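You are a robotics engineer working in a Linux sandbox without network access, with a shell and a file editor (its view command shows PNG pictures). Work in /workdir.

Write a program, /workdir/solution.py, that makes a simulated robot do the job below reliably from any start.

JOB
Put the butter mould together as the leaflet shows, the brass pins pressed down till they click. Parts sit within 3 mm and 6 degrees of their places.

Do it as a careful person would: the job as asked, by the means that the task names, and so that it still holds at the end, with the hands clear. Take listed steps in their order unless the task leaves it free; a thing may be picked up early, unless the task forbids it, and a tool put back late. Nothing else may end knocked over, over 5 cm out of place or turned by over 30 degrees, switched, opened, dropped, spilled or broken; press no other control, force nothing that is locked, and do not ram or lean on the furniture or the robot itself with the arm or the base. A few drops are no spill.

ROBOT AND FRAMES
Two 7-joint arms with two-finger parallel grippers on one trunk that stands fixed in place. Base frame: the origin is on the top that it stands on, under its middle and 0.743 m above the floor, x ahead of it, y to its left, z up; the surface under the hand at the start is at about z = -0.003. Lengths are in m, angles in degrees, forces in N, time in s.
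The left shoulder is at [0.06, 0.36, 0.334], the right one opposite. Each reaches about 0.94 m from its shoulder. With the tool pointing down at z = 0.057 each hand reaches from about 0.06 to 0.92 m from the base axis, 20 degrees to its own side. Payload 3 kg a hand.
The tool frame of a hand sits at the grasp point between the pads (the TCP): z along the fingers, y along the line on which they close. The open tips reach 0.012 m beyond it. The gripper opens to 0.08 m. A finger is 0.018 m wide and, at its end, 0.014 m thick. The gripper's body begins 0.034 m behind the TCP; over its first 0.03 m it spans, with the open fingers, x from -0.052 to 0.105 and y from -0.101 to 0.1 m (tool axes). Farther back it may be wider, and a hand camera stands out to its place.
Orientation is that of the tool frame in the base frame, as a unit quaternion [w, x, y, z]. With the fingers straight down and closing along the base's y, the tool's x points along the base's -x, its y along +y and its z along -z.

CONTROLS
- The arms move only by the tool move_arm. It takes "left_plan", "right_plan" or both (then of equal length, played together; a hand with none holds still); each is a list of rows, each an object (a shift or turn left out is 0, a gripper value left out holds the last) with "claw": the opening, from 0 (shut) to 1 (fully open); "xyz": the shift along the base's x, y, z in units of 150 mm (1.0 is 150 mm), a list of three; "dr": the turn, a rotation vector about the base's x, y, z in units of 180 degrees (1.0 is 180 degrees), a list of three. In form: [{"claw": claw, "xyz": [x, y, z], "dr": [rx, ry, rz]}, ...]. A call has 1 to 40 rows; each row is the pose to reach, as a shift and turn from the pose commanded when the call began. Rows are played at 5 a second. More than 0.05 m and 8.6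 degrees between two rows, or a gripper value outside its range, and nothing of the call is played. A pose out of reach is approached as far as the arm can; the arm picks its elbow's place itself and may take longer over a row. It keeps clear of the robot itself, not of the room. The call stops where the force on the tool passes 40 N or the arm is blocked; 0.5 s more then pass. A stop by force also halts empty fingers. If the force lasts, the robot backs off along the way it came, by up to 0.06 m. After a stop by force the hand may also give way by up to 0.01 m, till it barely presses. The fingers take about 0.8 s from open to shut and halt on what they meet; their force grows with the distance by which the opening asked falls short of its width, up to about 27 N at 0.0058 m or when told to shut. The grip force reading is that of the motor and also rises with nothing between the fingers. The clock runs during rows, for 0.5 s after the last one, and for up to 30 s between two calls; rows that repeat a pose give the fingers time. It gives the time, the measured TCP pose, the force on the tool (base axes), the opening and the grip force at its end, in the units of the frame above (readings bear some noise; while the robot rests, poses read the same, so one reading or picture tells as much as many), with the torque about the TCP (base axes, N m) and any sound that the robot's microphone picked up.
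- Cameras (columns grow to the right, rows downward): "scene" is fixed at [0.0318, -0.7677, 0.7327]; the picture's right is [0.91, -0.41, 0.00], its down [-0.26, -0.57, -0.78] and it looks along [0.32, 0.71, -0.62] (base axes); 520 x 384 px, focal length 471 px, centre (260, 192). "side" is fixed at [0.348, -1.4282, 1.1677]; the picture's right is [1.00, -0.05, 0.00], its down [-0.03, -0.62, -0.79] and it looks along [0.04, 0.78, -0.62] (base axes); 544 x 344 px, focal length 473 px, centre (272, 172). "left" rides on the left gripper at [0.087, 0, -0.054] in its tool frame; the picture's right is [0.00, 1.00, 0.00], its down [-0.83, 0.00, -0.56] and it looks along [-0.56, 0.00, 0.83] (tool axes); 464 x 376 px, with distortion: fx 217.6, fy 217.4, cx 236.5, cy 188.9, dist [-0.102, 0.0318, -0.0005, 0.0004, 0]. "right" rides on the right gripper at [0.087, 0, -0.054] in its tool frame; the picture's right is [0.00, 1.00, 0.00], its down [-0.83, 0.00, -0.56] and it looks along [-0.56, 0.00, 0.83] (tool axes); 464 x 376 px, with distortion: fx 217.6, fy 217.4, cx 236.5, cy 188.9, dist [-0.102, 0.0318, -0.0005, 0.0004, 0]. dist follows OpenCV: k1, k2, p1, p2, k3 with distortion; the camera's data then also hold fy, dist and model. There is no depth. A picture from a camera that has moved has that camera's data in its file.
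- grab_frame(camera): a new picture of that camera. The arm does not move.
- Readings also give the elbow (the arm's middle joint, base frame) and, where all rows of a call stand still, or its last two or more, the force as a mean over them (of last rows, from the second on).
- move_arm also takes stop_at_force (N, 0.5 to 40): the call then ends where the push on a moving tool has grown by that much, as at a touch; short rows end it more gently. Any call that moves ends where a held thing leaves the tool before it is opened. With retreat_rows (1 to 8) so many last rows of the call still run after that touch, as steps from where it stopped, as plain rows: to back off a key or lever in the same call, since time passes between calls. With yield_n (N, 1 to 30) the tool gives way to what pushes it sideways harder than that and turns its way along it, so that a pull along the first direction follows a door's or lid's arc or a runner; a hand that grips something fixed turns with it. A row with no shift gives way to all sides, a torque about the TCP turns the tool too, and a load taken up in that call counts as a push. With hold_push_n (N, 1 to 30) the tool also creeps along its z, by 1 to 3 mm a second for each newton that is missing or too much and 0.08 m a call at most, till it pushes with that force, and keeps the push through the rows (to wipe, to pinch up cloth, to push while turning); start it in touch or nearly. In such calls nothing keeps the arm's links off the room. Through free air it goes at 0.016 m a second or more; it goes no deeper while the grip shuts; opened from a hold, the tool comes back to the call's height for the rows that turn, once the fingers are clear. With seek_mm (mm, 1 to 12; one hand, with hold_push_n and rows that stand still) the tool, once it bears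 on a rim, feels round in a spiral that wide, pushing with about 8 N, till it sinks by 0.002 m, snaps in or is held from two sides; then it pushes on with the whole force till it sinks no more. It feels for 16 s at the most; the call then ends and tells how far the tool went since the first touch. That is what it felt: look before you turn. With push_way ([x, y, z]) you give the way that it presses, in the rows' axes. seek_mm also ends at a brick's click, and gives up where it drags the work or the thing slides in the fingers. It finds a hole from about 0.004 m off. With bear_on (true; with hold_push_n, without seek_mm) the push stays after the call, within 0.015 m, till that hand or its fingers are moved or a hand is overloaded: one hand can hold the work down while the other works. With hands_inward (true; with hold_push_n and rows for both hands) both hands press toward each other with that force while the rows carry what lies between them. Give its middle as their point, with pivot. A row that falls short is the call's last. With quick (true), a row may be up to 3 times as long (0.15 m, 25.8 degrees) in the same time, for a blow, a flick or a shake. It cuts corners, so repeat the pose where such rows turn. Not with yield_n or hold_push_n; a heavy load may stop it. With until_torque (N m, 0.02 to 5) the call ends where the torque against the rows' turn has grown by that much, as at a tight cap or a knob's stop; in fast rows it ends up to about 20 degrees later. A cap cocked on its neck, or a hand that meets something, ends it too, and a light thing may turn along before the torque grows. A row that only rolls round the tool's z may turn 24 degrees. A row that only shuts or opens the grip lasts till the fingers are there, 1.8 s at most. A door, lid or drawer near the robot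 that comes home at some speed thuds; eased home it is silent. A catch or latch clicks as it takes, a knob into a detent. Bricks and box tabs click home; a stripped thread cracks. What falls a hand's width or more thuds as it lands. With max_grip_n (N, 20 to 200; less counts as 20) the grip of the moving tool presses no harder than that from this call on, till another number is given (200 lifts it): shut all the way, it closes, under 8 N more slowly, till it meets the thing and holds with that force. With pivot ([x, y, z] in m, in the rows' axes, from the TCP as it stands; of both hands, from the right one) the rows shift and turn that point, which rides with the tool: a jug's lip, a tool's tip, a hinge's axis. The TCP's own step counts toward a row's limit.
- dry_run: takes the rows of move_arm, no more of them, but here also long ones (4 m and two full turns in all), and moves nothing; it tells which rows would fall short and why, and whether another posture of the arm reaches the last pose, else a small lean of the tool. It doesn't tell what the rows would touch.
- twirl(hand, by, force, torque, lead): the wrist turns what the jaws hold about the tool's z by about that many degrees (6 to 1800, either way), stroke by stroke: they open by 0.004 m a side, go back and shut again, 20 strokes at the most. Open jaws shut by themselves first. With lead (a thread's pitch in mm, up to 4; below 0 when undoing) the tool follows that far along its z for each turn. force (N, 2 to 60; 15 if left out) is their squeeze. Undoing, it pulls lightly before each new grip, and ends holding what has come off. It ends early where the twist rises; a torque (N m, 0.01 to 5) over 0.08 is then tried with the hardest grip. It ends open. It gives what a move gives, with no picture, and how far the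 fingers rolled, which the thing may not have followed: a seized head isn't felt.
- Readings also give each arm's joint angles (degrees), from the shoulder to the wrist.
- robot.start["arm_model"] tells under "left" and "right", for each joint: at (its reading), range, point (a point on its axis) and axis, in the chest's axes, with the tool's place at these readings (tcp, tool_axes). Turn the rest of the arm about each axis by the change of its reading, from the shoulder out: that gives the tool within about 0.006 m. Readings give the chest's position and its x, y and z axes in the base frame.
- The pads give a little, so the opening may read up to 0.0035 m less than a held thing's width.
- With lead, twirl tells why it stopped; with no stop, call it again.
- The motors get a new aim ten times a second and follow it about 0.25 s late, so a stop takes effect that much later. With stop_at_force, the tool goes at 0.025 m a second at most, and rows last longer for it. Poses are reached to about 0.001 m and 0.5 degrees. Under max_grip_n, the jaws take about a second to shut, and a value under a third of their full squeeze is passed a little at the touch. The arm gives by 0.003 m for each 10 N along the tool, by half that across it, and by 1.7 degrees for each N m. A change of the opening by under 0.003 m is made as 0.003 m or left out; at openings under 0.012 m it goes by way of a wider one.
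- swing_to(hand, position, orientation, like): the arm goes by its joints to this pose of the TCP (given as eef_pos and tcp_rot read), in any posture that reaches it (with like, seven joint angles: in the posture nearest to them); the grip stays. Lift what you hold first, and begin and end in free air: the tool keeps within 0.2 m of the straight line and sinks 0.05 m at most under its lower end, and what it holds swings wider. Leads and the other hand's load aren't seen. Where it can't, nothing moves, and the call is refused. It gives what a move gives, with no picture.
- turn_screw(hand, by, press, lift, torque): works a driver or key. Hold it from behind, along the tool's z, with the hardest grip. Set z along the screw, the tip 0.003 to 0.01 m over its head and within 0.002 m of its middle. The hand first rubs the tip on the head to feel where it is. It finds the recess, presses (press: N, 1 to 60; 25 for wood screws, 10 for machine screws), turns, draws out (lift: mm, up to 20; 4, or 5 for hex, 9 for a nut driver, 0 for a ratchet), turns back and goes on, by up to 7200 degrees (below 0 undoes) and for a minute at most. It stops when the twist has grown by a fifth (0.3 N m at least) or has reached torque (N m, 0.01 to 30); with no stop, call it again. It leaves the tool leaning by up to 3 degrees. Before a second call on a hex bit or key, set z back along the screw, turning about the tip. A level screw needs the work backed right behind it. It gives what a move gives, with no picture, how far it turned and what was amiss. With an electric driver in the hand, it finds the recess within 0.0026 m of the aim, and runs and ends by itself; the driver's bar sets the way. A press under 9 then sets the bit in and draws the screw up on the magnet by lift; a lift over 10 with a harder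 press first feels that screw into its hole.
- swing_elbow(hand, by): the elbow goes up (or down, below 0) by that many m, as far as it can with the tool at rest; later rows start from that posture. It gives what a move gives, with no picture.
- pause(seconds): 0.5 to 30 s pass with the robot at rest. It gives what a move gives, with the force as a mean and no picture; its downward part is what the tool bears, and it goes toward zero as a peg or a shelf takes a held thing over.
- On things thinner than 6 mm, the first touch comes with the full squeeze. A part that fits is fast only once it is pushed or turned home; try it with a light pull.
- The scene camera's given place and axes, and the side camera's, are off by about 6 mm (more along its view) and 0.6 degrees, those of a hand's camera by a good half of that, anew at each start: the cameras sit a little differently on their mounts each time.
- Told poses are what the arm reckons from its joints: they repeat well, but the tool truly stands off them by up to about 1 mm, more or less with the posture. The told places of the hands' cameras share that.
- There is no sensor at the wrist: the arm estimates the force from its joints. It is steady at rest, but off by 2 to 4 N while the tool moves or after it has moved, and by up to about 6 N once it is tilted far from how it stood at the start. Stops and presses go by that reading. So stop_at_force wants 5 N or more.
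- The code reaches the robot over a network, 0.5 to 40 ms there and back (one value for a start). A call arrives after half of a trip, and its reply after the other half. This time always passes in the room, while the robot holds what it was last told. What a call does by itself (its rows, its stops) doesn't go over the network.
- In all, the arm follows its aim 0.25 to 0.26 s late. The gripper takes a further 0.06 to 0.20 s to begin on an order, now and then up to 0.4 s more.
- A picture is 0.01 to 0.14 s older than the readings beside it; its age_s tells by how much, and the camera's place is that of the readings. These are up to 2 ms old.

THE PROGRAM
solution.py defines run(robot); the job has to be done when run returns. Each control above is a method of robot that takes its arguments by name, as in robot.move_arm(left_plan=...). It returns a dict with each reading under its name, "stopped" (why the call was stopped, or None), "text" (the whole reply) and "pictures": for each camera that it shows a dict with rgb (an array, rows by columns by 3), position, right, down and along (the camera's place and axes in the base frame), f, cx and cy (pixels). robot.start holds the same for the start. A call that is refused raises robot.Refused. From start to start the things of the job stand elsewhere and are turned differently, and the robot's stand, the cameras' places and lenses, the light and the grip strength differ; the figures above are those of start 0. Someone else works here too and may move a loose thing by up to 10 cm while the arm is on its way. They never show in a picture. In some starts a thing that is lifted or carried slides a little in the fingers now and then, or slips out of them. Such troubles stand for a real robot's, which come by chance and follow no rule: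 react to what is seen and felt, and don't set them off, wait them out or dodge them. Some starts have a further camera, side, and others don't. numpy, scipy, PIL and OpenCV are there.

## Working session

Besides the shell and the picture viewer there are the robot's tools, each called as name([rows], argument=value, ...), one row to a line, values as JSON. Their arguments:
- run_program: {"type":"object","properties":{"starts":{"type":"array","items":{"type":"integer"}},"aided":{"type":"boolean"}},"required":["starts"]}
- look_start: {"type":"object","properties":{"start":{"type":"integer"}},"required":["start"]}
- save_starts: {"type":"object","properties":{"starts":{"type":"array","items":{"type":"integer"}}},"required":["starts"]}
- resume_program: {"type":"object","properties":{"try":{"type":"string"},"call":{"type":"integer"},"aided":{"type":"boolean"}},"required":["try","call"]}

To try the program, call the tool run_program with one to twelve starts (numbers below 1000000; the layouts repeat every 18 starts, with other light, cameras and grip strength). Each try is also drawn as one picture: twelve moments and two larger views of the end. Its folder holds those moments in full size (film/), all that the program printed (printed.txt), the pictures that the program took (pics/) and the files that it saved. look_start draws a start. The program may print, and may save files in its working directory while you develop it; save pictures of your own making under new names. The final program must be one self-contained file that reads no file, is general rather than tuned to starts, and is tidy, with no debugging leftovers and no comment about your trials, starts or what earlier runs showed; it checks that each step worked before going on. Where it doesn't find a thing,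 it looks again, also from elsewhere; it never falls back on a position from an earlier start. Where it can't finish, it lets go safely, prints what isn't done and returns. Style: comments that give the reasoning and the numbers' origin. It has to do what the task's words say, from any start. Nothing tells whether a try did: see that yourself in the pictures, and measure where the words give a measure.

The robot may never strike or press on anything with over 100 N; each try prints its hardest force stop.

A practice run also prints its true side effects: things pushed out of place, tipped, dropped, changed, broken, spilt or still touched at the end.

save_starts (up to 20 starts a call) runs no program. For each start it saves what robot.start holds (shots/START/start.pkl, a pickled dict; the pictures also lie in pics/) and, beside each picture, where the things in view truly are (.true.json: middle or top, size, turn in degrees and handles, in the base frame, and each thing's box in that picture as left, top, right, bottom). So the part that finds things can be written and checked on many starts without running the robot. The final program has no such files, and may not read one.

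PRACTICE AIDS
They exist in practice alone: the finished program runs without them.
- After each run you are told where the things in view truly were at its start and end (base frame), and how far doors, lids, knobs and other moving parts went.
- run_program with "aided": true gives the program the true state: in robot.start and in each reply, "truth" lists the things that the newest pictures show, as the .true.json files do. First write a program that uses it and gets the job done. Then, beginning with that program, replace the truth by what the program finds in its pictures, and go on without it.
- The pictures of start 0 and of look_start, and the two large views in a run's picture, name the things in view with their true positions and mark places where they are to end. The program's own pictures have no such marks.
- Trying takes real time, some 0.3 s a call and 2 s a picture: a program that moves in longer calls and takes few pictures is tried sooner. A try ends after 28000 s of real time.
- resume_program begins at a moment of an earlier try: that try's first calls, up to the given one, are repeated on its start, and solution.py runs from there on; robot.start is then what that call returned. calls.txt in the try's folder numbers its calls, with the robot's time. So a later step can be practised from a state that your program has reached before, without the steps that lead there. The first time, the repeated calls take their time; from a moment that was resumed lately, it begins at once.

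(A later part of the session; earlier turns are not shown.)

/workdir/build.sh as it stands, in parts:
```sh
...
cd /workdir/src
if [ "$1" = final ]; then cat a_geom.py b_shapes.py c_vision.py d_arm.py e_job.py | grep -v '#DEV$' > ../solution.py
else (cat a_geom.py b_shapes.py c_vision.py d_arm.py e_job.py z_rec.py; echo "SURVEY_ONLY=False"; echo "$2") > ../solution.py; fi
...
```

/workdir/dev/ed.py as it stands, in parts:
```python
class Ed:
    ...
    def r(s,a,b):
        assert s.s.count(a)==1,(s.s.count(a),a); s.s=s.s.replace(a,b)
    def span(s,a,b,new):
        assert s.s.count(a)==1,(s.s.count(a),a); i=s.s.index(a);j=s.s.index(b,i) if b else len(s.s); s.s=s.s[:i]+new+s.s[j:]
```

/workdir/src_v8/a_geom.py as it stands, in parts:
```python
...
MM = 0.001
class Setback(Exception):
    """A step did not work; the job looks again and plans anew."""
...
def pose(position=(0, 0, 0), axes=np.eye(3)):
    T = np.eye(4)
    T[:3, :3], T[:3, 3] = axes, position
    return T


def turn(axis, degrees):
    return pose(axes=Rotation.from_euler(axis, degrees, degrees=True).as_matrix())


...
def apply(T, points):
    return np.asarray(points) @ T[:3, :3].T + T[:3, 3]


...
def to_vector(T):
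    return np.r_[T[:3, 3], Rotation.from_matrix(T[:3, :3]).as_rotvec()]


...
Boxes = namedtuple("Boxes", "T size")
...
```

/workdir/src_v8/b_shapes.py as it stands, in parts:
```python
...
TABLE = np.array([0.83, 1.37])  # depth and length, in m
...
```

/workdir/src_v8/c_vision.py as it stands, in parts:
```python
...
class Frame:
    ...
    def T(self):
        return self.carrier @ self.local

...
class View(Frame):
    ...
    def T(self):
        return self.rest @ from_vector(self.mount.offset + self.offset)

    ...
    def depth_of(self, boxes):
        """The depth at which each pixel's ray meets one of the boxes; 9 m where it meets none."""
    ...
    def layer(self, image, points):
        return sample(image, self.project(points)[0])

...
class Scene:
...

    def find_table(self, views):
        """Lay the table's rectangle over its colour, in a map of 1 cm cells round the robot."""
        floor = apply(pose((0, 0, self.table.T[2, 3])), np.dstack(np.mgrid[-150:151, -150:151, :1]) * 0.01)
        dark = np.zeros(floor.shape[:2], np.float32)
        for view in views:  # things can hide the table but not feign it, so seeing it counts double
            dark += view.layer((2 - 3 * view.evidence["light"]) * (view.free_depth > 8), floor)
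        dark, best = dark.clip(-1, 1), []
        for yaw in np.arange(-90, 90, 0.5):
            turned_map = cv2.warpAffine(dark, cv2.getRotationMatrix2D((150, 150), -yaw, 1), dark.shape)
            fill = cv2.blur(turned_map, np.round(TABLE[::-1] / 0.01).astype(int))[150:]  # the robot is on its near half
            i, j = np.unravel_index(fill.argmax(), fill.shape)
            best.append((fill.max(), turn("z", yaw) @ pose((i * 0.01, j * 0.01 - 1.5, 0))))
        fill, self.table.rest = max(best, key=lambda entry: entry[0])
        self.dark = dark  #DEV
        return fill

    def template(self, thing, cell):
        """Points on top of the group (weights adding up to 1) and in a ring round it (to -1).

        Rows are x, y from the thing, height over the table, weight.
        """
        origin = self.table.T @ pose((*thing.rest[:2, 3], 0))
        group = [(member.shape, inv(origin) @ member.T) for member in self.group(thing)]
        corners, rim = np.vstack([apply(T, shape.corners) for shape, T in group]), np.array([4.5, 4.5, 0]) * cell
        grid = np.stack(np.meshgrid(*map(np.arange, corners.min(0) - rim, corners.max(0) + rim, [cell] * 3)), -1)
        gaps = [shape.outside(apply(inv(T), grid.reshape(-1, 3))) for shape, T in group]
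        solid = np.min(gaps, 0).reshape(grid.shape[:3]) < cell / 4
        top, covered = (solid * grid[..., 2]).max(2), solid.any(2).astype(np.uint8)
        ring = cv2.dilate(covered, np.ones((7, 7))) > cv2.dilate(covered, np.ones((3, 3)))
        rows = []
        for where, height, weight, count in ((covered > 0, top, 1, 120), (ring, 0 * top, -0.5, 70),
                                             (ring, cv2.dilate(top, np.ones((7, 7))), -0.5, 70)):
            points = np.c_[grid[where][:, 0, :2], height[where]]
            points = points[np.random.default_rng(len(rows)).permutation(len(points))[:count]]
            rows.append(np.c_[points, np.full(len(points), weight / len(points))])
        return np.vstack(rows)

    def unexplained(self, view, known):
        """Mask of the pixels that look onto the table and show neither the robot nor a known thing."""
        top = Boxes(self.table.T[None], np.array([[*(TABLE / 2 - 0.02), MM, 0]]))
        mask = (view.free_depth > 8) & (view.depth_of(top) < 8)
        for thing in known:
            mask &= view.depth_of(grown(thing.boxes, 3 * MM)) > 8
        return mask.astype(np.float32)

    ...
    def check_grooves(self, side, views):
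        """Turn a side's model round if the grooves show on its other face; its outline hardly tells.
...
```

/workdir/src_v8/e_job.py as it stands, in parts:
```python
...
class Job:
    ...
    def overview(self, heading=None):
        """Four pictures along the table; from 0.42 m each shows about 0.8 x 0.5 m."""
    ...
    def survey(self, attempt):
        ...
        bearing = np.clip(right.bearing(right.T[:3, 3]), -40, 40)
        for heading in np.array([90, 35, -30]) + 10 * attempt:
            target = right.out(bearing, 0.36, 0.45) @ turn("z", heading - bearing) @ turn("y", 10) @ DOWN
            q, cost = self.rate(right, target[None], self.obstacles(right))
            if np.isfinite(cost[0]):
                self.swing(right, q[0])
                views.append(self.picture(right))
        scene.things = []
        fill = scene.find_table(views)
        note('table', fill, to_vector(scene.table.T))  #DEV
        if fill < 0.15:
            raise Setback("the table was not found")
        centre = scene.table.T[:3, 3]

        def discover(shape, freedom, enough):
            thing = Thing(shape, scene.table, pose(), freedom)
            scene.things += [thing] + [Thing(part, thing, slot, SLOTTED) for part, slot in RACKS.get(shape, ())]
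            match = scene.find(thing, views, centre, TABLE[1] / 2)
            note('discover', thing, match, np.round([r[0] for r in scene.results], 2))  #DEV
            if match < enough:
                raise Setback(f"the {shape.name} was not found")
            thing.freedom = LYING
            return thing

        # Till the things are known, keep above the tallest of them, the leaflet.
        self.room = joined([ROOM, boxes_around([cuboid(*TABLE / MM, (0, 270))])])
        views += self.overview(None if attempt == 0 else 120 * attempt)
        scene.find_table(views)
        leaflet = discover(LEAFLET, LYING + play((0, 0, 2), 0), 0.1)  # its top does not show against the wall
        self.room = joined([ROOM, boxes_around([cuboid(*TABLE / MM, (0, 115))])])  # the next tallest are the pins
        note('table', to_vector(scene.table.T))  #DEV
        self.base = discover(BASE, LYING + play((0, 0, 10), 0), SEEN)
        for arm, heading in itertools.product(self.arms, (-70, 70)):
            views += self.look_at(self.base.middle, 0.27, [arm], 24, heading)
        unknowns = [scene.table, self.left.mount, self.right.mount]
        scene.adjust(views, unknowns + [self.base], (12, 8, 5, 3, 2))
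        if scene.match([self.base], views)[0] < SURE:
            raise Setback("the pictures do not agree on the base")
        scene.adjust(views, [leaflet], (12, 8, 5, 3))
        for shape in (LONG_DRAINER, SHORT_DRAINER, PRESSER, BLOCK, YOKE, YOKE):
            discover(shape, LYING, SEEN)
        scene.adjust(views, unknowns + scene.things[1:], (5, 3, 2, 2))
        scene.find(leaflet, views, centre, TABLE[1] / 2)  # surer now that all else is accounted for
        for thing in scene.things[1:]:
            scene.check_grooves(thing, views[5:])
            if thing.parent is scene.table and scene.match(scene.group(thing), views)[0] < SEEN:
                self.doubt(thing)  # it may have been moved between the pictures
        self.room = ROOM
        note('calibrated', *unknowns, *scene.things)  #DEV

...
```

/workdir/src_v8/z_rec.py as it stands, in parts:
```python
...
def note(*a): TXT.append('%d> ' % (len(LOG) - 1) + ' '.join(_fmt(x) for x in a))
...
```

```bash
cd /workdir/dev && cat > /tmp/e.py <<'E'
from ed import Ed
with Ed('c_vision.py') as e:
    e.span('    def find_table(self, views):','    def template(', '''    def on_table(self, view, margin):
        """Mask of the pixels that look onto the table's top, grown by the margin."""
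        return view.depth_of(Boxes(self.table.T[None], np.array([[*(TABLE / 2 + margin), MM, 0]]))) < 8

    def find_table(self, views):
        """Lay the table's rectangle over its colour, in a map of 1 cm cells round the robot.

        Gives the views that agree with it. One that shows mostly wall takes that for the table's grey.
        """
        floor = apply(pose((0, 0, self.table.T[2, 3])), np.dstack(np.mgrid[-150:151, -150:151, :1]) * 0.01)
        dark = np.zeros(floor.shape[:2], np.float32)
        for view in views:  # things can hide the table but not feign it, so seeing it counts double
            dark += view.layer((2 - 3 * view.evidence["light"]) * (view.free_depth > 8), floor)
        dark, best = dark.clip(-1, 1), []
        for yaw in np.arange(-90, 90, 0.5):
            turned_map = cv2.warpAffine(dark, cv2.getRotationMatrix2D((150, 150), -yaw, 1), dark.shape)
            # The robot stands on the table's near half, arms and all.
            fill = cv2.blur(turned_map, np.round(TABLE[::-1] / 0.01).astype(int))[150:192, 100:201]
            i, j = np.unravel_index(fill.argmax(), fill.shape)
            best.append((fill.max(), turn("z", yaw) @ pose((i * 0.01, j * 0.01 - 0.5, 0))))
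        fill, self.table.rest = max(best, key=lambda entry: entry[0])
        self.dark = dark  #DEV
        note('table', fill, len(views), to_vector(self.table.T))  #DEV
        if fill < 0.15:  # half of what is usual with the things on it
            raise Setback("the table was not found")
        agreeing = [view for view in views if 0.8 < np.average(
            self.on_table(view, 0.03), weights=(1 - view.evidence["light"]) * (view.free_depth > 8) + 1e-9)]
        return views if agreeing == views else self.find_table(agreeing)

''')
    e.r('''        top = Boxes(self.table.T[None], np.array([[*(TABLE / 2 - 0.02), MM, 0]]))
        mask = (view.free_depth > 8) & (view.depth_of(top) < 8)
''','''        mask = (view.free_depth > 8) & self.on_table(view, -0.02)
''')
with Ed('e_job.py') as e:
    e.r('''        fill = scene.find_table(views)
        note('table', fill, to_vector(scene.table.T))  #DEV
        if fill < 0.15:
            raise Setback("the table was not found")
''','''        views = scene.find_table(views)
''')
    e.r('''        views += self.overview(None if attempt == 0 else 120 * attempt)
        scene.find_table(views)
''','''        views = scene.find_table(views + self.overview(None if attempt == 0 else 120 * attempt))
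''')
    e.r("        note('table', to_vector(scene.table.T))  #DEV\n","")
    e.r("scene.check_grooves(thing, views[5:])","scene.check_grooves(thing, views[-8:])  # the pictures that were aimed")
E
PYTHONPATH=. python /tmp/e.py; cd ..; grep -n "class Setback" -A3 src/*.py; cat build.sh; ./build.sh dev; ./n.sh 029_start94 0 400 200 | head -150
```

```text
src/a_geom.py:30:class Setback(Exception):
src/a_geom.py-31-    """A step did not work; the job looks again and plans anew."""
src/a_geom.py-32-
src/a_geom.py-33-
#!/bin/bash
# build.sh dev [extra python] | final
cd /workdir/src
if [ "$1" = final ]; then cat a_geom.py b_shapes.py c_vision.py d_arm.py e_job.py | grep -v '#DEV$' > ../solution.py
else (cat a_geom.py b_shapes.py c_vision.py d_arm.py e_job.py z_rec.py; echo "SURVEY_ONLY=False"; echo "$2") > ../solution.py; fi
python -m py_compile ../solution.py && wc -l ../solution.py
2101 ../solution.py
  #1 move l 1.20 [479.1 -73.1 420.8] [-8 14 60 96 -12 78 54] [0.8 1 0.7] 80.00   
  #2 move r 2.90 [352.7 -474.3 420.9] [13 -51 -25 145 -19 84 -1] [1 1.5 -0.1] 80.00   
  #7 swin r 8.40 [395.1 -491.2 450] [-29 -39 10 138 -3 77 -111] [0.1 1.1 0.3] 80.00   
  #10 swin r 11.60 [395.4 -491 450.3] [-30 -33 10 132 -3 86 -56] [0.4 0.8 1] 80.00   
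  #13 swin r 14.90 [395.7 -491.3 449.8] [-20 -29 -2 129 0 90 9] [0.3 0.5 0.9] 80.00   
15> table 0.32 [0.241 -0.269 0 0 0 -0.113]
  #16 swin l 19.10 [591.5 266.8 649.9] [10 9 0 59 0 113 0] [0.5 -0.7 0.8] 80.00   
  #17 swin r 22.00 [204.7 -755.5 326.5] [-63 0 -7 117 0 97 -0] [1.5 3 -0.4] 80.00   
  #20 swin r 25.90 [272.2 -369.8 326.8] [-3 -38 -0 153 0 99 0] [1.8 2.2 0.4] 80.00   
  #23 swin r 29.70 [289.8 -758.5 550.3] [-58 -16 -2 104 -0 92 0] [0.7 1.4 0.4] 80.00   
  #24 swin l 32.40 [315.5 98.7 326.7] [41 -9 4 128 0 95 -0] [1.2 0.3 1.4] 80.00   
  #27 swin r 36.10 [-125 -866.8 549.8] [-104 -2 -6 88 -0 93 0] [1.1 1.3 0.1] 80.00   
  #28 swin l 38.70 [267 -209.4 326.5] [68 37 3 64 -2 113 1] [0 -0.1 2.6] 80.00   
30> discover <leaflet off[-0.7 -3.6 1.3 0.1 -0.4 17.2] err[-17.7 2.3 2 -0.3 0]> 0.41 [0.41 0.41 0.41]
30> table [0.239 -0.289 0 0 0 -0.113]
30> discover <base off[1.1 -0.2 -0.5 -0 -0 -0.2] err[2.3 0.7 0.5 -0.7 0]> 0.96 [0.96 0.43 0.25 0.4 0.63 0.09 0.63 0.13]
  #31 swin l 44.00 [268 -242.7 178.2] [62 26 10 107 -3 47 -80] [0.9 0.2 1] 80.00   
  #34 swin l 49.10 [248 -276.4 186.9] [61 38 6 85 28 74 52] [2 0.5 0.5] 80.00   
  #37 swin l 53.20 [567.6 174.9 650.2] [22 9 -3 59 0 112 -0] [0.4 0.7 0.6] 80.00   
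  #38 swin r 56.40 [340.4 -659.2 359.8] [-48 -15 -2 129 7 82 8] [1.1 2.7 -0.7] 80.00   
  #39 swin r 58.80 [246.1 -286.6 187.2] [10 -29 -0 169 14 71 16] [1.5 1.4 -0.1] 80.00   
  #42 swin r 61.90 [216.6 -235 187.4] [50 -29 1 169 -14 71 -17] [-0.1 0.6 -0.5] 80.00   
44> discover <long off[-2.3 2.4 -0.3 0.1 0 -0.2] err[0.4 0.2 -0.3 0.3 0]> 0.73 [0.61 0.73 0.24 0.25 0.15 0.13 0.09 0.07]
44> discover <short off[1.8 2.7 -0 0 -0 -0.5] err[0.3 -0.3 -0 0 0]> 0.70 [0.41 0.7 0.06 0.14 0.09 0.08 0.24 0.09]
44> discover <presser off[-2.3 -1.7 0.2 -0 0 -0.7] err[-0.2 0.7 0.2 -0.2 0]> 0.75 [0.75 0.75 0.72 0.23 0.3 0.23 0.2 0.26]
44> discover <print off[-3.6 4.1 -0 0 -0 -21.3] err[0.6 -0 -0.3 0.2 0]> 0.88 [0.88 0.27 0.45 0.45 0.88 0.87 0 0.41]
44> discover <yoke off[-2.7 0.7 0 -0 0 -0.1] err[-0.3 0.5 0 -0.6 0]> 0.87 [0.7 0.87 0.28 0.19 0.24 0.38 0.26 0.83]
44> discover <yoke off[0.4 -0.1 0 0 0 -1.2] err[0.1 0.3 0 0.3 0]> 0.70 [0.7 0 0.19 0.24 0.26 0.5 0.03 0.02]
44> grooves 5.44
44> grooves 5.24
44> calibrated [0 -0 -0.58 0.01 -0 0] [1.73 0.68 -3.42 -0.06 -0.52 0.01] [-3.11 1.83 0.37 0.47 0.29 -0.32] <leaflet off[-2.7 -4.6 1.4 0.1 -0.2 2.3] err[-19.5 1.5 1.6 -0.2 0]> <base off[-1.1 -1.2 -0.1 
44> plan right <print off[-3.8 4.1 0 -0 -0 -21.3] err[0.4 0 0.2 0.2 0]> 8.22 Carry 0.05 -0.77 -0.77 seat [0 0 0.017] [0 0 1]
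  #45 swin r 82.70 [144.6 -506.1 142.1] [-47 -18 -19 170 -2 67 8] [2.9 0.8 0] 80.00   
  #46 move r 83.90 [144.7 -506.1 142.1] [-47 -18 -19 170 -2 67 8] [3 0.7 0.1] 66.00   
48> track <print off[-3.7 3.9 0.1 -0 -0 -21.4] err[0.4 -0.2 0.3 0.1 0]> 0.95 118
48> aim <print off[-3.7 3.9 0.1 -0 -0 -21.4] err[0.4 -0.2 0.3 0.1 0]> 0.95 118
  #50 move r 86.60 [144.8 -506 73] [-44 -0 -20 170 5 50 1] [1.2 0.5 -0.1] 66.00   
52> track <print off[-3.8 3.9 0 0 0 -21.4] err[0.4 -0.3 0.1 0.1 0]> 0.95 171
52> aim <print off[-3.8 3.9 0 0 0 -21.4] err[0.4 -0.3 0.1 0.1 0]> 0.95 171
  #54 move r 88.70 [144.8 -506 52.1] [-43 6 -19 169 9 46 -1] [1.9 2.2 0.2] 66.00   
  #55 move r 90.50 [146 -506.1 22.9] [-43 14 -16 166 15 41 -6] [2.7 1.8 -0.8] 66.00   
  #56 move r 91.90 [146 -506.1 22.8] [-43 14 -16 166 15 41 -6] [2.9 1.8 -0.6] 49.50   
  #57 move r 93.70 [145.6 -505.9 52.1] [-42 6 -19 169 9 46 -1] [1.4 2.9 -4.4] 49.50   
  #58 move r 95.40 [145.1 -506.3 142.8] [-46 -19 -20 170 -2 67 9] [1.1 1.5 -2.1] 49.80   
  #59 swin r 99.80 [207.7 -243.2 159.4] [81 -24 -30 170 -29 73 -6] [1.5 1.9 -0.6] 49.80   
61> slid <print off[12.1 -0 -23.5 0 26.5 0.1] err[0 -0.3 12.5 -0.5 34]> 0.53
61> held 1 <print off[0.9 -1.1 -2.9 -0.4 1 0.9] err[0.6 -9.7 17.1 0.3 34]> 0.36
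61> unseen <base off[-1.1 -1.2 -0.1 0.1 0 0.1] err[-0 -0.1 0.3 -0.4 0]>
  #63 move r 107.60 [206.5 -243.1 54.1] [83 6 -30 169 -24 44 -8] [0.8 0 2.8] 49.50   
65> held 1 <print off[-1.2 0.8 2.1 0.5 -9.7 -0.6] err[0.1 0.7 0.4 0.3 9]> 0.61
65> track <base off[-1.7 -1.5 -0.4 0 -0 -0] err[0.4 0.7 0 0.5 0]> 0.90 401
  #66 swin l 113.30 [422.1 -76.1 609.5] [24 8 24 69 11 102 -84] [1 0 0.4] 80.00   
  #67 swin l 115.00 [388 -281.1 253.6] [47 43 20 69 -1 78 -120] [1.2 -0.2 0.6] 80.00   
  #70 swin l 118.50 [422.4 -76.2 609.3] [22 8 26 69 11 102 -84] [-0.3 0 0.4] 80.00   
  #71 swin l 121.20 [567.6 175.7 649.7] [13 9 8 59 -1 112 1] [0.4 -0.9 1.5] 80.00   OFF [20 9 -0 59 0 112 0]
71> held 2 <print off[-0.2 0.1 0.3 -0.1 0.2 0.1] err[0 -0.3 0.4 0.3 9]> 0.79
71> across 2 <print off[-0.2 0.1 0.3 -0.1 0.2 0.1] err[0 -0.3 0.4 0.3 9]> <base off[-1.7 -1.5 -0.4 0.1 0 -0] err[0.4 0.7 0 0.5 0]> [0.1 0.09 -0.01 -0.02 0.03 0.02] 0.74 [0.712 53]
  #73 move r 123.00 [206.8 -242.2 51.1] [84 12 -26 164 -19 51 -9] [2 1.9 -0.5] 49.50   
  #74 move r 125.10 [207 -242 40] [83 15 -26 163 -18 49 -10] [0.5 2 -0.1] 49.50 TOUCH
74> short 0.63 1 <print off[-0.2 0.1 0.3 -0.1 0.2 0.1] err[0.1 -0.1 0.9 0.3 0]>
  #75 move r 126.20 [207 -242 39.9] [83 15 -26 163 -18 49 -10] [0.6 1.7 0.1] 65.50   
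  #76 move r 128.00 [206.8 -242.4 100.1] [83 -1 -27 165 -23 62 -8] [1 2.3 -1.3] 65.50   
78> track <base off[-2.4 -1.5 -0.3 -0 -0.1 -0.1] err[-0.4 0.8 0.1 0.4 0]> 0.89 557
78> seat <print off[-0 -0.3 0 0 -0 0.3] err[0.3 -0.1 0.3 0.7 0]> 0.94 173
  #79 move r 130.70 [207.2 -242.2 200.1] [82 -24 -26 164 -25 86 -8] [-1.3 3.8 -0.9] 65.50   
79> plan left <grooved off[-0.1 -0.1 0 0 0 -0.1] err[0.3 0.4 0.4 0.4 0]> 2.14 Carry 0.01 -1.00 -1.00 seat [0 0.033 0.014] [0 0 1]
  #80 swin r 136.10 [435.6 -453 407.5] [5 -16 -12 122 -12 97 -4] [0.2 2.9 -0.7] 65.50   
  #81 swin r 138.90 [217.3 -792.1 650.1] [-66 -9 -3 80 -0 109 0] [2.3 1.3 -0.2] 65.50   
  #82 swin l 142.40 [312.8 -123.6 178.9] [60 12 3 128 -1 40 -117] [1.2 0.3 1.8] 80.00   
  #83 move l 143.80 [313 -123.5 179.8] [60 12 3 128 -1 40 -117] [1.3 0.9 1.7] 29.50   
85> track <long off[-3.5 2.5 -0.9 0 -0 -0.2] err[-0.8 0.4 -0.4 0.3 0]> 0.77 302
85> grooves 0.59
85> aim <grooved off[-0.1 0.9 -0 -0 -0 -0] err[-0.2 0.5 -0.4 0.3 0]> 0.88 122
  #87 move l 146.60 [313.1 -123.4 108.2] [59 21 4 128 -2 32 -117] [-0.3 0.2 0.7] 29.50   
89> track <long off[-2.1 2.5 -0.4 0.1 -0 -0.2] err[0.5 0.2 0.1 0.3 0]> 0.77 397
89> grooves 0.60
89> aim <grooved off[-0 -0.2 -0 -0 -0 -0] err[-0.1 0.3 -0.1 0.3 0]> 0.84 142
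  #91 move l 148.80 [312.9 -123.4 89] [60 23 2 128 -1 29 -118] [0.3 -0.1 0.7] 29.50   
  #92 move l 150.80 [312.9 -122.9 59.2] [60 27 2 127 -2 25 -117] [-1.2 -0.4 1.5] 29.50   
  #93 move l 151.90 [312.9 -122.8 59.2] [60 27 2 127 -2 25 -117] [-0.6 -0.3 1.9] 14.00   
  #94 move l 153.70 [313 -122.5 88.9] [60 23 2 128 -2 29 -117] [0 -1.1 0.1] 14.00   
  #95 move l 155.40 [312.6 -122.5 178.7] [58 12 4 128 -1 40 -118] [0.8 -0.6 -1] 14.00   
  #96 swin r 157.30 [-6.7 -733.7 750.3] [-98 -8 -2 61 -0 127 0] [0.7 0.1 -0.2] 65.50   
  #97 swin l 160.30 [238.6 -246.4 185.6] [75 24 -1 108 0 48 -24] [1.5 -0.2 -0.6] 14.00   
99> held 1 <grooved off[-0.1 -0 0.3 -0.1 0.1 0.1] err[-0.2 0.1 0.1 0.4 0]> 0.65
99> track <base off[-2.2 -2.3 -0.2 -0 -0 -0.2] err[-0.3 0 0.3 0.3 0]> 0.90 287
  #101 move l 165.90 [239.4 -247.4 95.2] [74 33 -0 109 0 38 -23] [1.1 0.4 0.2] 14.00   
103> held 1 <grooved off[-0.2 -0 -0.3 0.1 0.2 -0] err[-0.4 0.4 -0 0.4 0]> 0.79
103> track <base off[-2.1 -1.8 -0.1 -0 -0.1 -0.1] err[-0.1 0.5 0.3 0.4 0]> 0.88 349
  #105 move l 168.20 [239.4 -247.2 95.3] [74 33 -0 109 0 38 -23] [1.3 0.5 0.2] 14.00   
  #106 move l 171.30 [239.8 -246.1 70.6] [72 35 1 110 1 32 -24] [1.3 -0.8 0.4] 14.00   
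  #107 move l 172.30 [240.1 -243.9 70.5] [72 35 1 111 1 31 -25] [0.5 -0.8 -0.3] 14.00   
  #108 move l 174.10 [239.8 -245.7 65.6] [73 36 0 108 -0 34 -23] [0.9 -0.1 2.1] 14.00 TOUCH
108> short -0.09 1 <grooved off[-0.2 -0 -0.3 0.1 0.2 -0] err[-0 -0.1 -0.6 0.4 0]>
  #109 move l 175.30 [239.6 -245.3 64.5] [73 36 0 109 -0 34 -23] [0.8 0.7 2.1] 30.00   
  #110 move l 177.00 [239.6 -244.8 125.1] [73 29 1 110 -0 40 -23] [0.8 0.1 0.5] 30.00   
112> track <base off[-1.8 -1.1 -0.2 -0 -0.1 -0.1] err[0.3 0.1 0.3 0.4 0]> 0.84 487
112> track <long off[-1.9 3.7 -0 0 0 -0.2] err[0.9 1.4 0.5 0.3 0]> 0.83 82
112> seat <grooved off[-0.5 -0.1 -0 0 -0 -0] err[-0 -0.2 0.3 0.3 0]> 0.76 139
  #113 move l 179.60 [239.2 -245.6 199.2] [72 22 2 109 -1 48 -23] [1.6 -0.1 1.8] 30.00   
113> plan left <grooved off[-0.3 -0.1 0 -0 -0 -0.1] err[0.2 1.8 0.5 0.2 0]> 6.34 Carry 0.01 -0.89 -0.89 seat [0 -0.033 0.014] [0 0 1]
  #114 swin l 181.90 [212.5 -54.2 182.6] [51 -4 24 150 -46 35 -68] [0.3 -0.4 1.9] 30.00   
  #115 move l 182.70 [212.4 -54.2 182.9] [51 -4 24 150 -46 35 -68] [0.6 -0.2 1.7] 30.00   
117> track <long off[-1.9 2.5 0.1 0.2 -0 -0.1] err[0.7 0.2 0.5 0.4 0]> 0.85 304
117> grooves 0.59
117> aim <grooved off[0.1 -0.2 -0 0 0 -0] err[-0.1 0.3 0.6 0.3 0]> 0.90 142
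  #119 move l 185.50 [211.3 -56.1 113.2] [50 9 22 147 -64 33 -51] [-0.8 0 2.2] 30.00   
121> track <long off[-1.8 2.6 -0.3 0 -0.1 -0.1] err[0.8 0.3 0.2 0.4 0]> 0.85 394
121> grooves 0.59
121> aim <grooved off[0.1 -0.4 -0 0 -0 -0.1] err[-0.2 0.2 0.2 0.3 0]> 0.90 196
  #123 move l 187.70 [211.8 -56.3 92.3] [51 13 22 146 -69 32 -47] [-1 1.3 1.7] 30.00   
  #124 move l 189.40 [211.3 -55.7 62.4] [52 18 20 144 -76 32 -40] [-0.5 0.8 1.4] 30.00   
  #125 move l 190.50 [211.4 -55.7 62.4] [52 18 20 144 -76 32 -40] [-0.5 0.9 1.7] 14.00   
  #126 move l 192.30 [211.4 -55.6 92.1] [51 13 22 146 -69 33 -46] [-0.2 -0.6 1.5] 14.00   
  #127 move l 194.00 [211.9 -55.2 183.2] [50 -4 25 150 -46 35 -67] [-0.1 -0.9 -0.6] 14.00   
  #128 swin l 194.80 [212 -55.2 183.6] [50 -4 25 150 -46 35 -67] [0.1 -0.6 -1] 14.00   
  #129 move l 195.80 [182.6 -106.3 167.9] [53 6 28 140 -49 41 -60] [-0.6 -0.1 1.7] 46.00  heard: thud 
  #130 move l 196.90 [182.8 -106.8 167.8] [53 6 28 140 -49 41 -60] [-0.9 -0.1 1.6] 0.00   
130> DROP <grooved off[0 0 0 0 0 0] err[-41.7 -100.2 116 -27.4 86]>
130> SETBACK dev drop
  #131 move l 197.80 [183.4 -106.7 199.9] [52 1 29 141 -43 42 -66] [-0.9 0.5 0.7] 0.00   
  #132 swin l 201.40 [255.6 -78 208.8] [126 5 -58 133 -0 53 -31] [0.3 -0.6 2.3] 0.00   
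  #135 swin l 206.10 [224.2 -118.3 209.2] [96 4 -28 135 17 43 79] [1.1 0.5 0.3] 0.00   
137> stays <grooved off[-0.3 0.3 -0 -0 -0 -1] err[-12.9 -49.7 10.2 -28.8 86]> 0.07
137> grooves 1.35
137> locate <grooved off[0 0 0 0 0 0] err[16.6 10.5 -22.4 -0.6 86]> 0.23 [0.08 0.09 0.16 0.23]
  #138 swin l 212.00 [233.3 -130.6 209] [96 4 -27 135 17 37 108] [1.1 -2 1] 0.00   
  #141 swin l 216.30 [233.8 -83.9 208.8] [23 4 45 133 -0 54 15] [0.6 -0.8 1.3] 0.00   
  #144 swin l 220.30 [274.8 -89.5 209.1] [21 4 46 134 -18 46 -64] [-0.3 0.4 2.4] 0.00   
  #147 swin l 223.90 [278.6 -118.4 209.2] [24 5 42 136 -18 34 -122] [-0.2 0.5 1.9] 0.00   
149> stays <grooved off[-0.9 -0.1 -0 0 -0 0.2] err[-13.4 -48.8 10.2 -27.5 86]> 0.08
149> grooves 5.40
149> locate <grooved off[0 0 0 0 0 0] err[0.2 0.6 0.5 0.4 86]> 0.79 [0.79 0.79 0.79 0.79]
149> plan left <grooved off[0 0 0 0 0 0] err[0.2 0.6 0.5 0.4 86]> 13.44 Carry 0.06 -0.80 -0.77 TABLE [0.164 0.302 0.088] [-1 0 0]
  #150 swin l 254.60 [227.8 -47.3 167.6] [21 11 58 138 -50 63 -40] [-0.8 0.5 2.2] 0.00   
  #151 move l 255.90 [227.8 -47.3 167.5] [21 11 58 138 -50 63 -40] [-0.6 0.7 2.2] 80.00   
153> track <grooved off[0.3 -0.2 0.3 0 0 -0] err[0.6 0.3 0.8 0.3 86]> 0.82 116
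153> grooves 0.88
153> aim <grooved off[0.3 -0.2 0.3 0 0 -0] err[0.6 0.3 0.8 0.3 86]> 0.82 116
  #155 move l 258.70 [225.3 -45.3 98.6] [28 24 50 136 -62 64 -29] [-1 0.7 3.9] 80.00   
157> track <grooved off[0.4 -0.2 -0.1 -0 0.1 0.1] err[0.6 0.3 0.4 0.4 86]> 0.80 184
157> grooves 0.85
157> aim <grooved off[0.4 -0.2 -0.1 -0 0.1 0.1] err[0.6 0.3 0.4 0.4 86]> 0.80 184
  #159 move l 260.90 [225.7 -43.9 77.5] [30 28 48 136 -65 64 -26] [-1.1 1 4.2] 80.00   
  #160 move l 262.60 [225.4 -41.8 48.1] [32 32 44 135 -70 64 -23] [-0.7 0.5 3] 80.00   
  #161 move l 264.30 [225.4 -41.8 48.1] [32 32 44 135 -70 64 -22] [-0.5 0.6 3.3] 64.00   
  #162 move l 266.00 [225.3 -43 77.9] [30 27 48 136 -66 63 -26] [0.1 -0.2 1.2] 64.00   
  #163 move l 267.80 [227.6 -46.9 168] [21 11 58 138 -50 63 -40] [-1.4 0.6 0.5] 64.00   
  #164 swin l 272.10 [454.4 19 287.4] [37 24 3 91 2 105 -176] [1.6 -0.7 1.5] 64.00   
166> held 1 <grooved off[-0.1 0.2 -0.5 -0.1 -0.3 -0.4] err[-0.2 0.4 0.5 -16.8 90]> 0.63
```

```bash
cd /workdir; grep -E "^[0-9]+> (plan|SETBACK|short|seat|DROP|stays|locate)" runs/029_start94/notes.txt | awk -F'>' '$1>160' | cut -c1-170 | head -60
```

```text
173> short -0.03 1 <grooved off[0.4 -0.1 0.3 -0.1 0.2 -0.3] err[0.4 0.3 0.4 71.6 90]>
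175> plan right <grooved off[0 0 0 0 0 0] err[-0.1 0.7 0.5 120.5 90]> 3.74 Carry 0.01 -0.77 -0.64 seat [0 -0.033 0.014] [0 0 1]
212> short 1.72 1 <grooved off[0 -0.1 0.8 -0.1 0.1 0.2] err[-0.2 -0.4 -11.1 -0.9 8]>
216> seat <grooved off[0.5 -0.3 -0 0 0 -0.9] err[-1.8 2.8 -6.3 -2 4]> 0.16 180
227> stays <grooved off[1.2 0.9 -0 -0 0 0.1] err[0.6 2 -3.5 -0.7 3]> 0.69
227> plan left <end off[-0.2 -0.1 0 0 -0 0.3] err[1 -0.3 0.5 0.3 0]> 3.35 Carry 0.01 -0.97 -0.97 seat [-0.06 0 0.022] [0 0 1]
251> short 23.54 1 <end off[-0.1 0.1 -0.4 0.1 0 -0.1] err[0.7 -0.2 0.3 0.3 1]>
276> short 25.19 2 <end off[-0 0 0.1 -0.1 -0 0] err[-0.4 0.1 0 0.1 0]>
285> short 54.67 3 <end off[-0.1 -0 0 -0 -0 -0] err[-0 0.3 0.5 0 0]>
308> short 28.54 4 <end off[0.1 0.1 -0 0 -0.1 -0] err[-0.1 -0 0.3 0.2 1]>
385> short 27.51 5 <end off[-0.2 0 0.1 -0 -0.1 0.1] err[-0.1 0.2 0.1 0.2 1]>
394> short 27.31 6 <end off[-0 -0 -0.1 0 -0 -0] err[0.2 0.3 1 -0.2 1]>
418> short 55.05 7 <end off[-0 -0 0.1 -0 -0 -0] err[0.4 -0.4 0.8 -0 1]>
427> short 18.79 8 <end off[0 0 -0 0.1 -0 0] err[0.4 0.3 0.7 -0.1 2]>
428> SETBACK the left arm did not get the end piece into its place
429> plan left <end off[0 0 -0 0.1 -0 0] err[0 0 1.1 0.1 1]> 5.47 Carry 0.01 -0.97 -0.97 TABLE [0.18 0.33 0] [0 0 1]
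439> short 0.53 1 <end off[-0.1 0.1 -0.1 0 0.1 0] err[0 0.2 0 -0.5 1]>
442> plan left <end off[0 0 0 0 0 0] err[0 0.6 0.5 -0.5 0]> 0.45 Carry 0.01 -1.00 -1.00 seat [-0.06 0 0.022] [0 0 1]
464> seat <grooved off[-1 -0.5 -0 0 -0 -0] err[1.1 -0 -3.7 0 3]> 0.37 110
464> SETBACK a part of the mould seems to have moved
473> stays <grooved off[-1.1 -0.6 0 0 -0 0.2] err[0.9 0.1 -3.2 0.3 3]> 0.79
473> plan left <end off[-0.2 -0.3 0.8 -0 0.1 0.1] err[0.4 0.2 0.2 0.2 0]> 0.46 Carry 0.01 -1.00 -1.00 seat [-0.06 0 0.022] [0 0 1]
485> short 55.51 1 <end off[-0.1 -0.2 -0.2 0 0.1 -0] err[0.4 -0.3 -0.5 -0.1 0]>
494> seat <grooved off[-0.1 -0.7 0 0 -0 0.4] err[0.1 1.2 -3.7 0.8 3]> 0.40 196
494> SETBACK a part of the mould seems to have moved
503> stays <grooved off[-0.5 -0.1 0 -0 -0 -0] err[0.8 1.4 -3.3 0.3 3]> 0.78
503> plan left <end off[0 -0 -0.5 0 -0 -0] err[0.3 0.2 0.7 -0.3 0]> 0.46 Carry 0.01 -1.00 -1.00 seat [-0.06 0 0.022] [0 0 1]
515> short 56.18 1 <end off[0 -0.1 0.3 0.1 0 -0.1] err[0.2 0.6 1.3 0.1 0]>
524> seat <grooved off[0.2 -0.5 0 0 -0 0.5] err[0.2 1.4 -3.8 0.8 3]> 0.40 195
524> SETBACK a part of the mould seems to have moved
533> stays <grooved off[-0.2 -0.1 0 -0 -0 -0.1] err[0.5 1.8 -3.4 0.3 3]> 0.81
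533> plan left <end off[0.1 -0 -0.2 0 0.2 -0] err[-0.7 0.3 0.7 0 0]> 0.49 Carry 0.01 -1.00 -1.00 seat [-0.06 0 0.022] [0 0 1]
545> short 25.95 1 <end off[0.1 -0.1 0.8 0.1 -0 -0] err[0.3 0.6 1.2 -0.3 1]>
554> seat <grooved off[0.6 -0.7 0 0 -0 0.8] err[-0 0.9 -3.6 1 3]> 0.40 198
554> SETBACK a part of the mould seems to have moved
563> stays <grooved off[0.2 0 0 -0 0 -0] err[0.7 1.3 -3.4 0.2 3]> 0.78
563> plan left <end off[-0 0 -0.4 0.1 0.3 0] err[-0.7 -0.1 0.5 -0 1]> 0.51 Carry 0.01 -1.00 -1.00 seat [-0.06 0 0.022] [0 0 1]
575> short 29.05 1 <end off[0 0.1 -0.1 -0 -0 0.1] err[-0.1 -0.4 0.4 -0.3 1]>
584> seat <grooved off[0 -0.5 0 0 -0 0.5] err[0.3 1.4 -3.6 0.7 3]> 0.40 197
584> SETBACK a part of the mould seems to have moved
593> stays <grooved off[-0.5 0.2 0 -0 -0 -0.1] err[0.8 2.1 -3.2 0.1 3]> 0.87
593> plan left <end off[-0.1 -0.1 -0.1 -0 0 -0] err[0.1 0.2 0.7 -0.2 0]> 0.52 Carry 0.01 -1.00 -1.00 seat [-0.06 0 0.022] [0 0 1]
605> short 54.90 1 <end off[-0 -0.1 -0.1 0 0 -0] err[0.9 0.4 0.5 -0.3 1]>
614> seat <grooved off[0.5 -0.7 0 0 -0 0.7] err[0.3 1.4 -3.8 0.8 3]> 0.39 197
614> SETBACK a part of the mould seems to have moved
623> stays <grooved off[-0.1 0 0 -0 -0 0.2] err[1 2.1 -3.3 0.3 3]> 0.82
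623> plan left <end off[0 -0 -0.2 0 -0 -0] err[-0.4 0.1 0.3 0 0]> 0.51 Carry 0.01 -1.00 -1.00 seat [-0.06 0 0.022] [0 0 1]
626> SETBACK the left arm did not get through
632> stays <end off[0 0 0 0 0 0] err[-96.3 1.4 23.7 86.9 90]> 0.00
632> locate <end off[0 0 0 0 0 0] err[0.5 0.4 0.6 -60.5 90]> 0.68 [0.08 0.27 0.29 0.68]
632> plan right <end off[0 0 0 0 0 0] err[0.5 0.4 0.6 -60.5 90]> 11.68 Carry 0.06 -0.89 -0.45 TABLE [0.18 0.33 0] [0 0 1]
659> short -0.08 1 <end off[0.1 -0 -0.1 0 -0.1 0] err[0.3 -0.5 0.4 0.5 180]>
662> plan left <end off[0 0 0 0 0 0] err[0 -0.4 0.5 0.5 180]> 2.33 Carry 0.01 -0.97 -0.97 seat [-0.06 0 0.022] [0 0 1]
687> seat <grooved off[-0.1 -0.1 0 0 -0 -0.9] err[1 2.3 -3.3 -0.5 3]> 0.28 117
687> SETBACK a part of the mould seems to have moved
696> stays <grooved off[0.1 -0 0 -0 -0 -0.1] err[0.8 2.1 -3.3 0.2 3]> 0.84
696> plan left <end off[0.1 0.1 -0.3 -0 0 0] err[0.5 0.4 0.2 -0 166]> 7.25 Carry 0.01 -1.00 -0.97 seat [-0.06 0 0.022] [0 0 1]
708> short 28.25 1 <end off[0.1 0.1 -0.2 0 -0 -0] err[0.1 -0.2 0.7 0.2 180]>
730> seat <grooved off[1 -0.7 0 0 -0 0.1] err[0.3 0.4 -3.2 0.4 3]> 0.40 214
730> SETBACK a part of the mould seems to have moved
```

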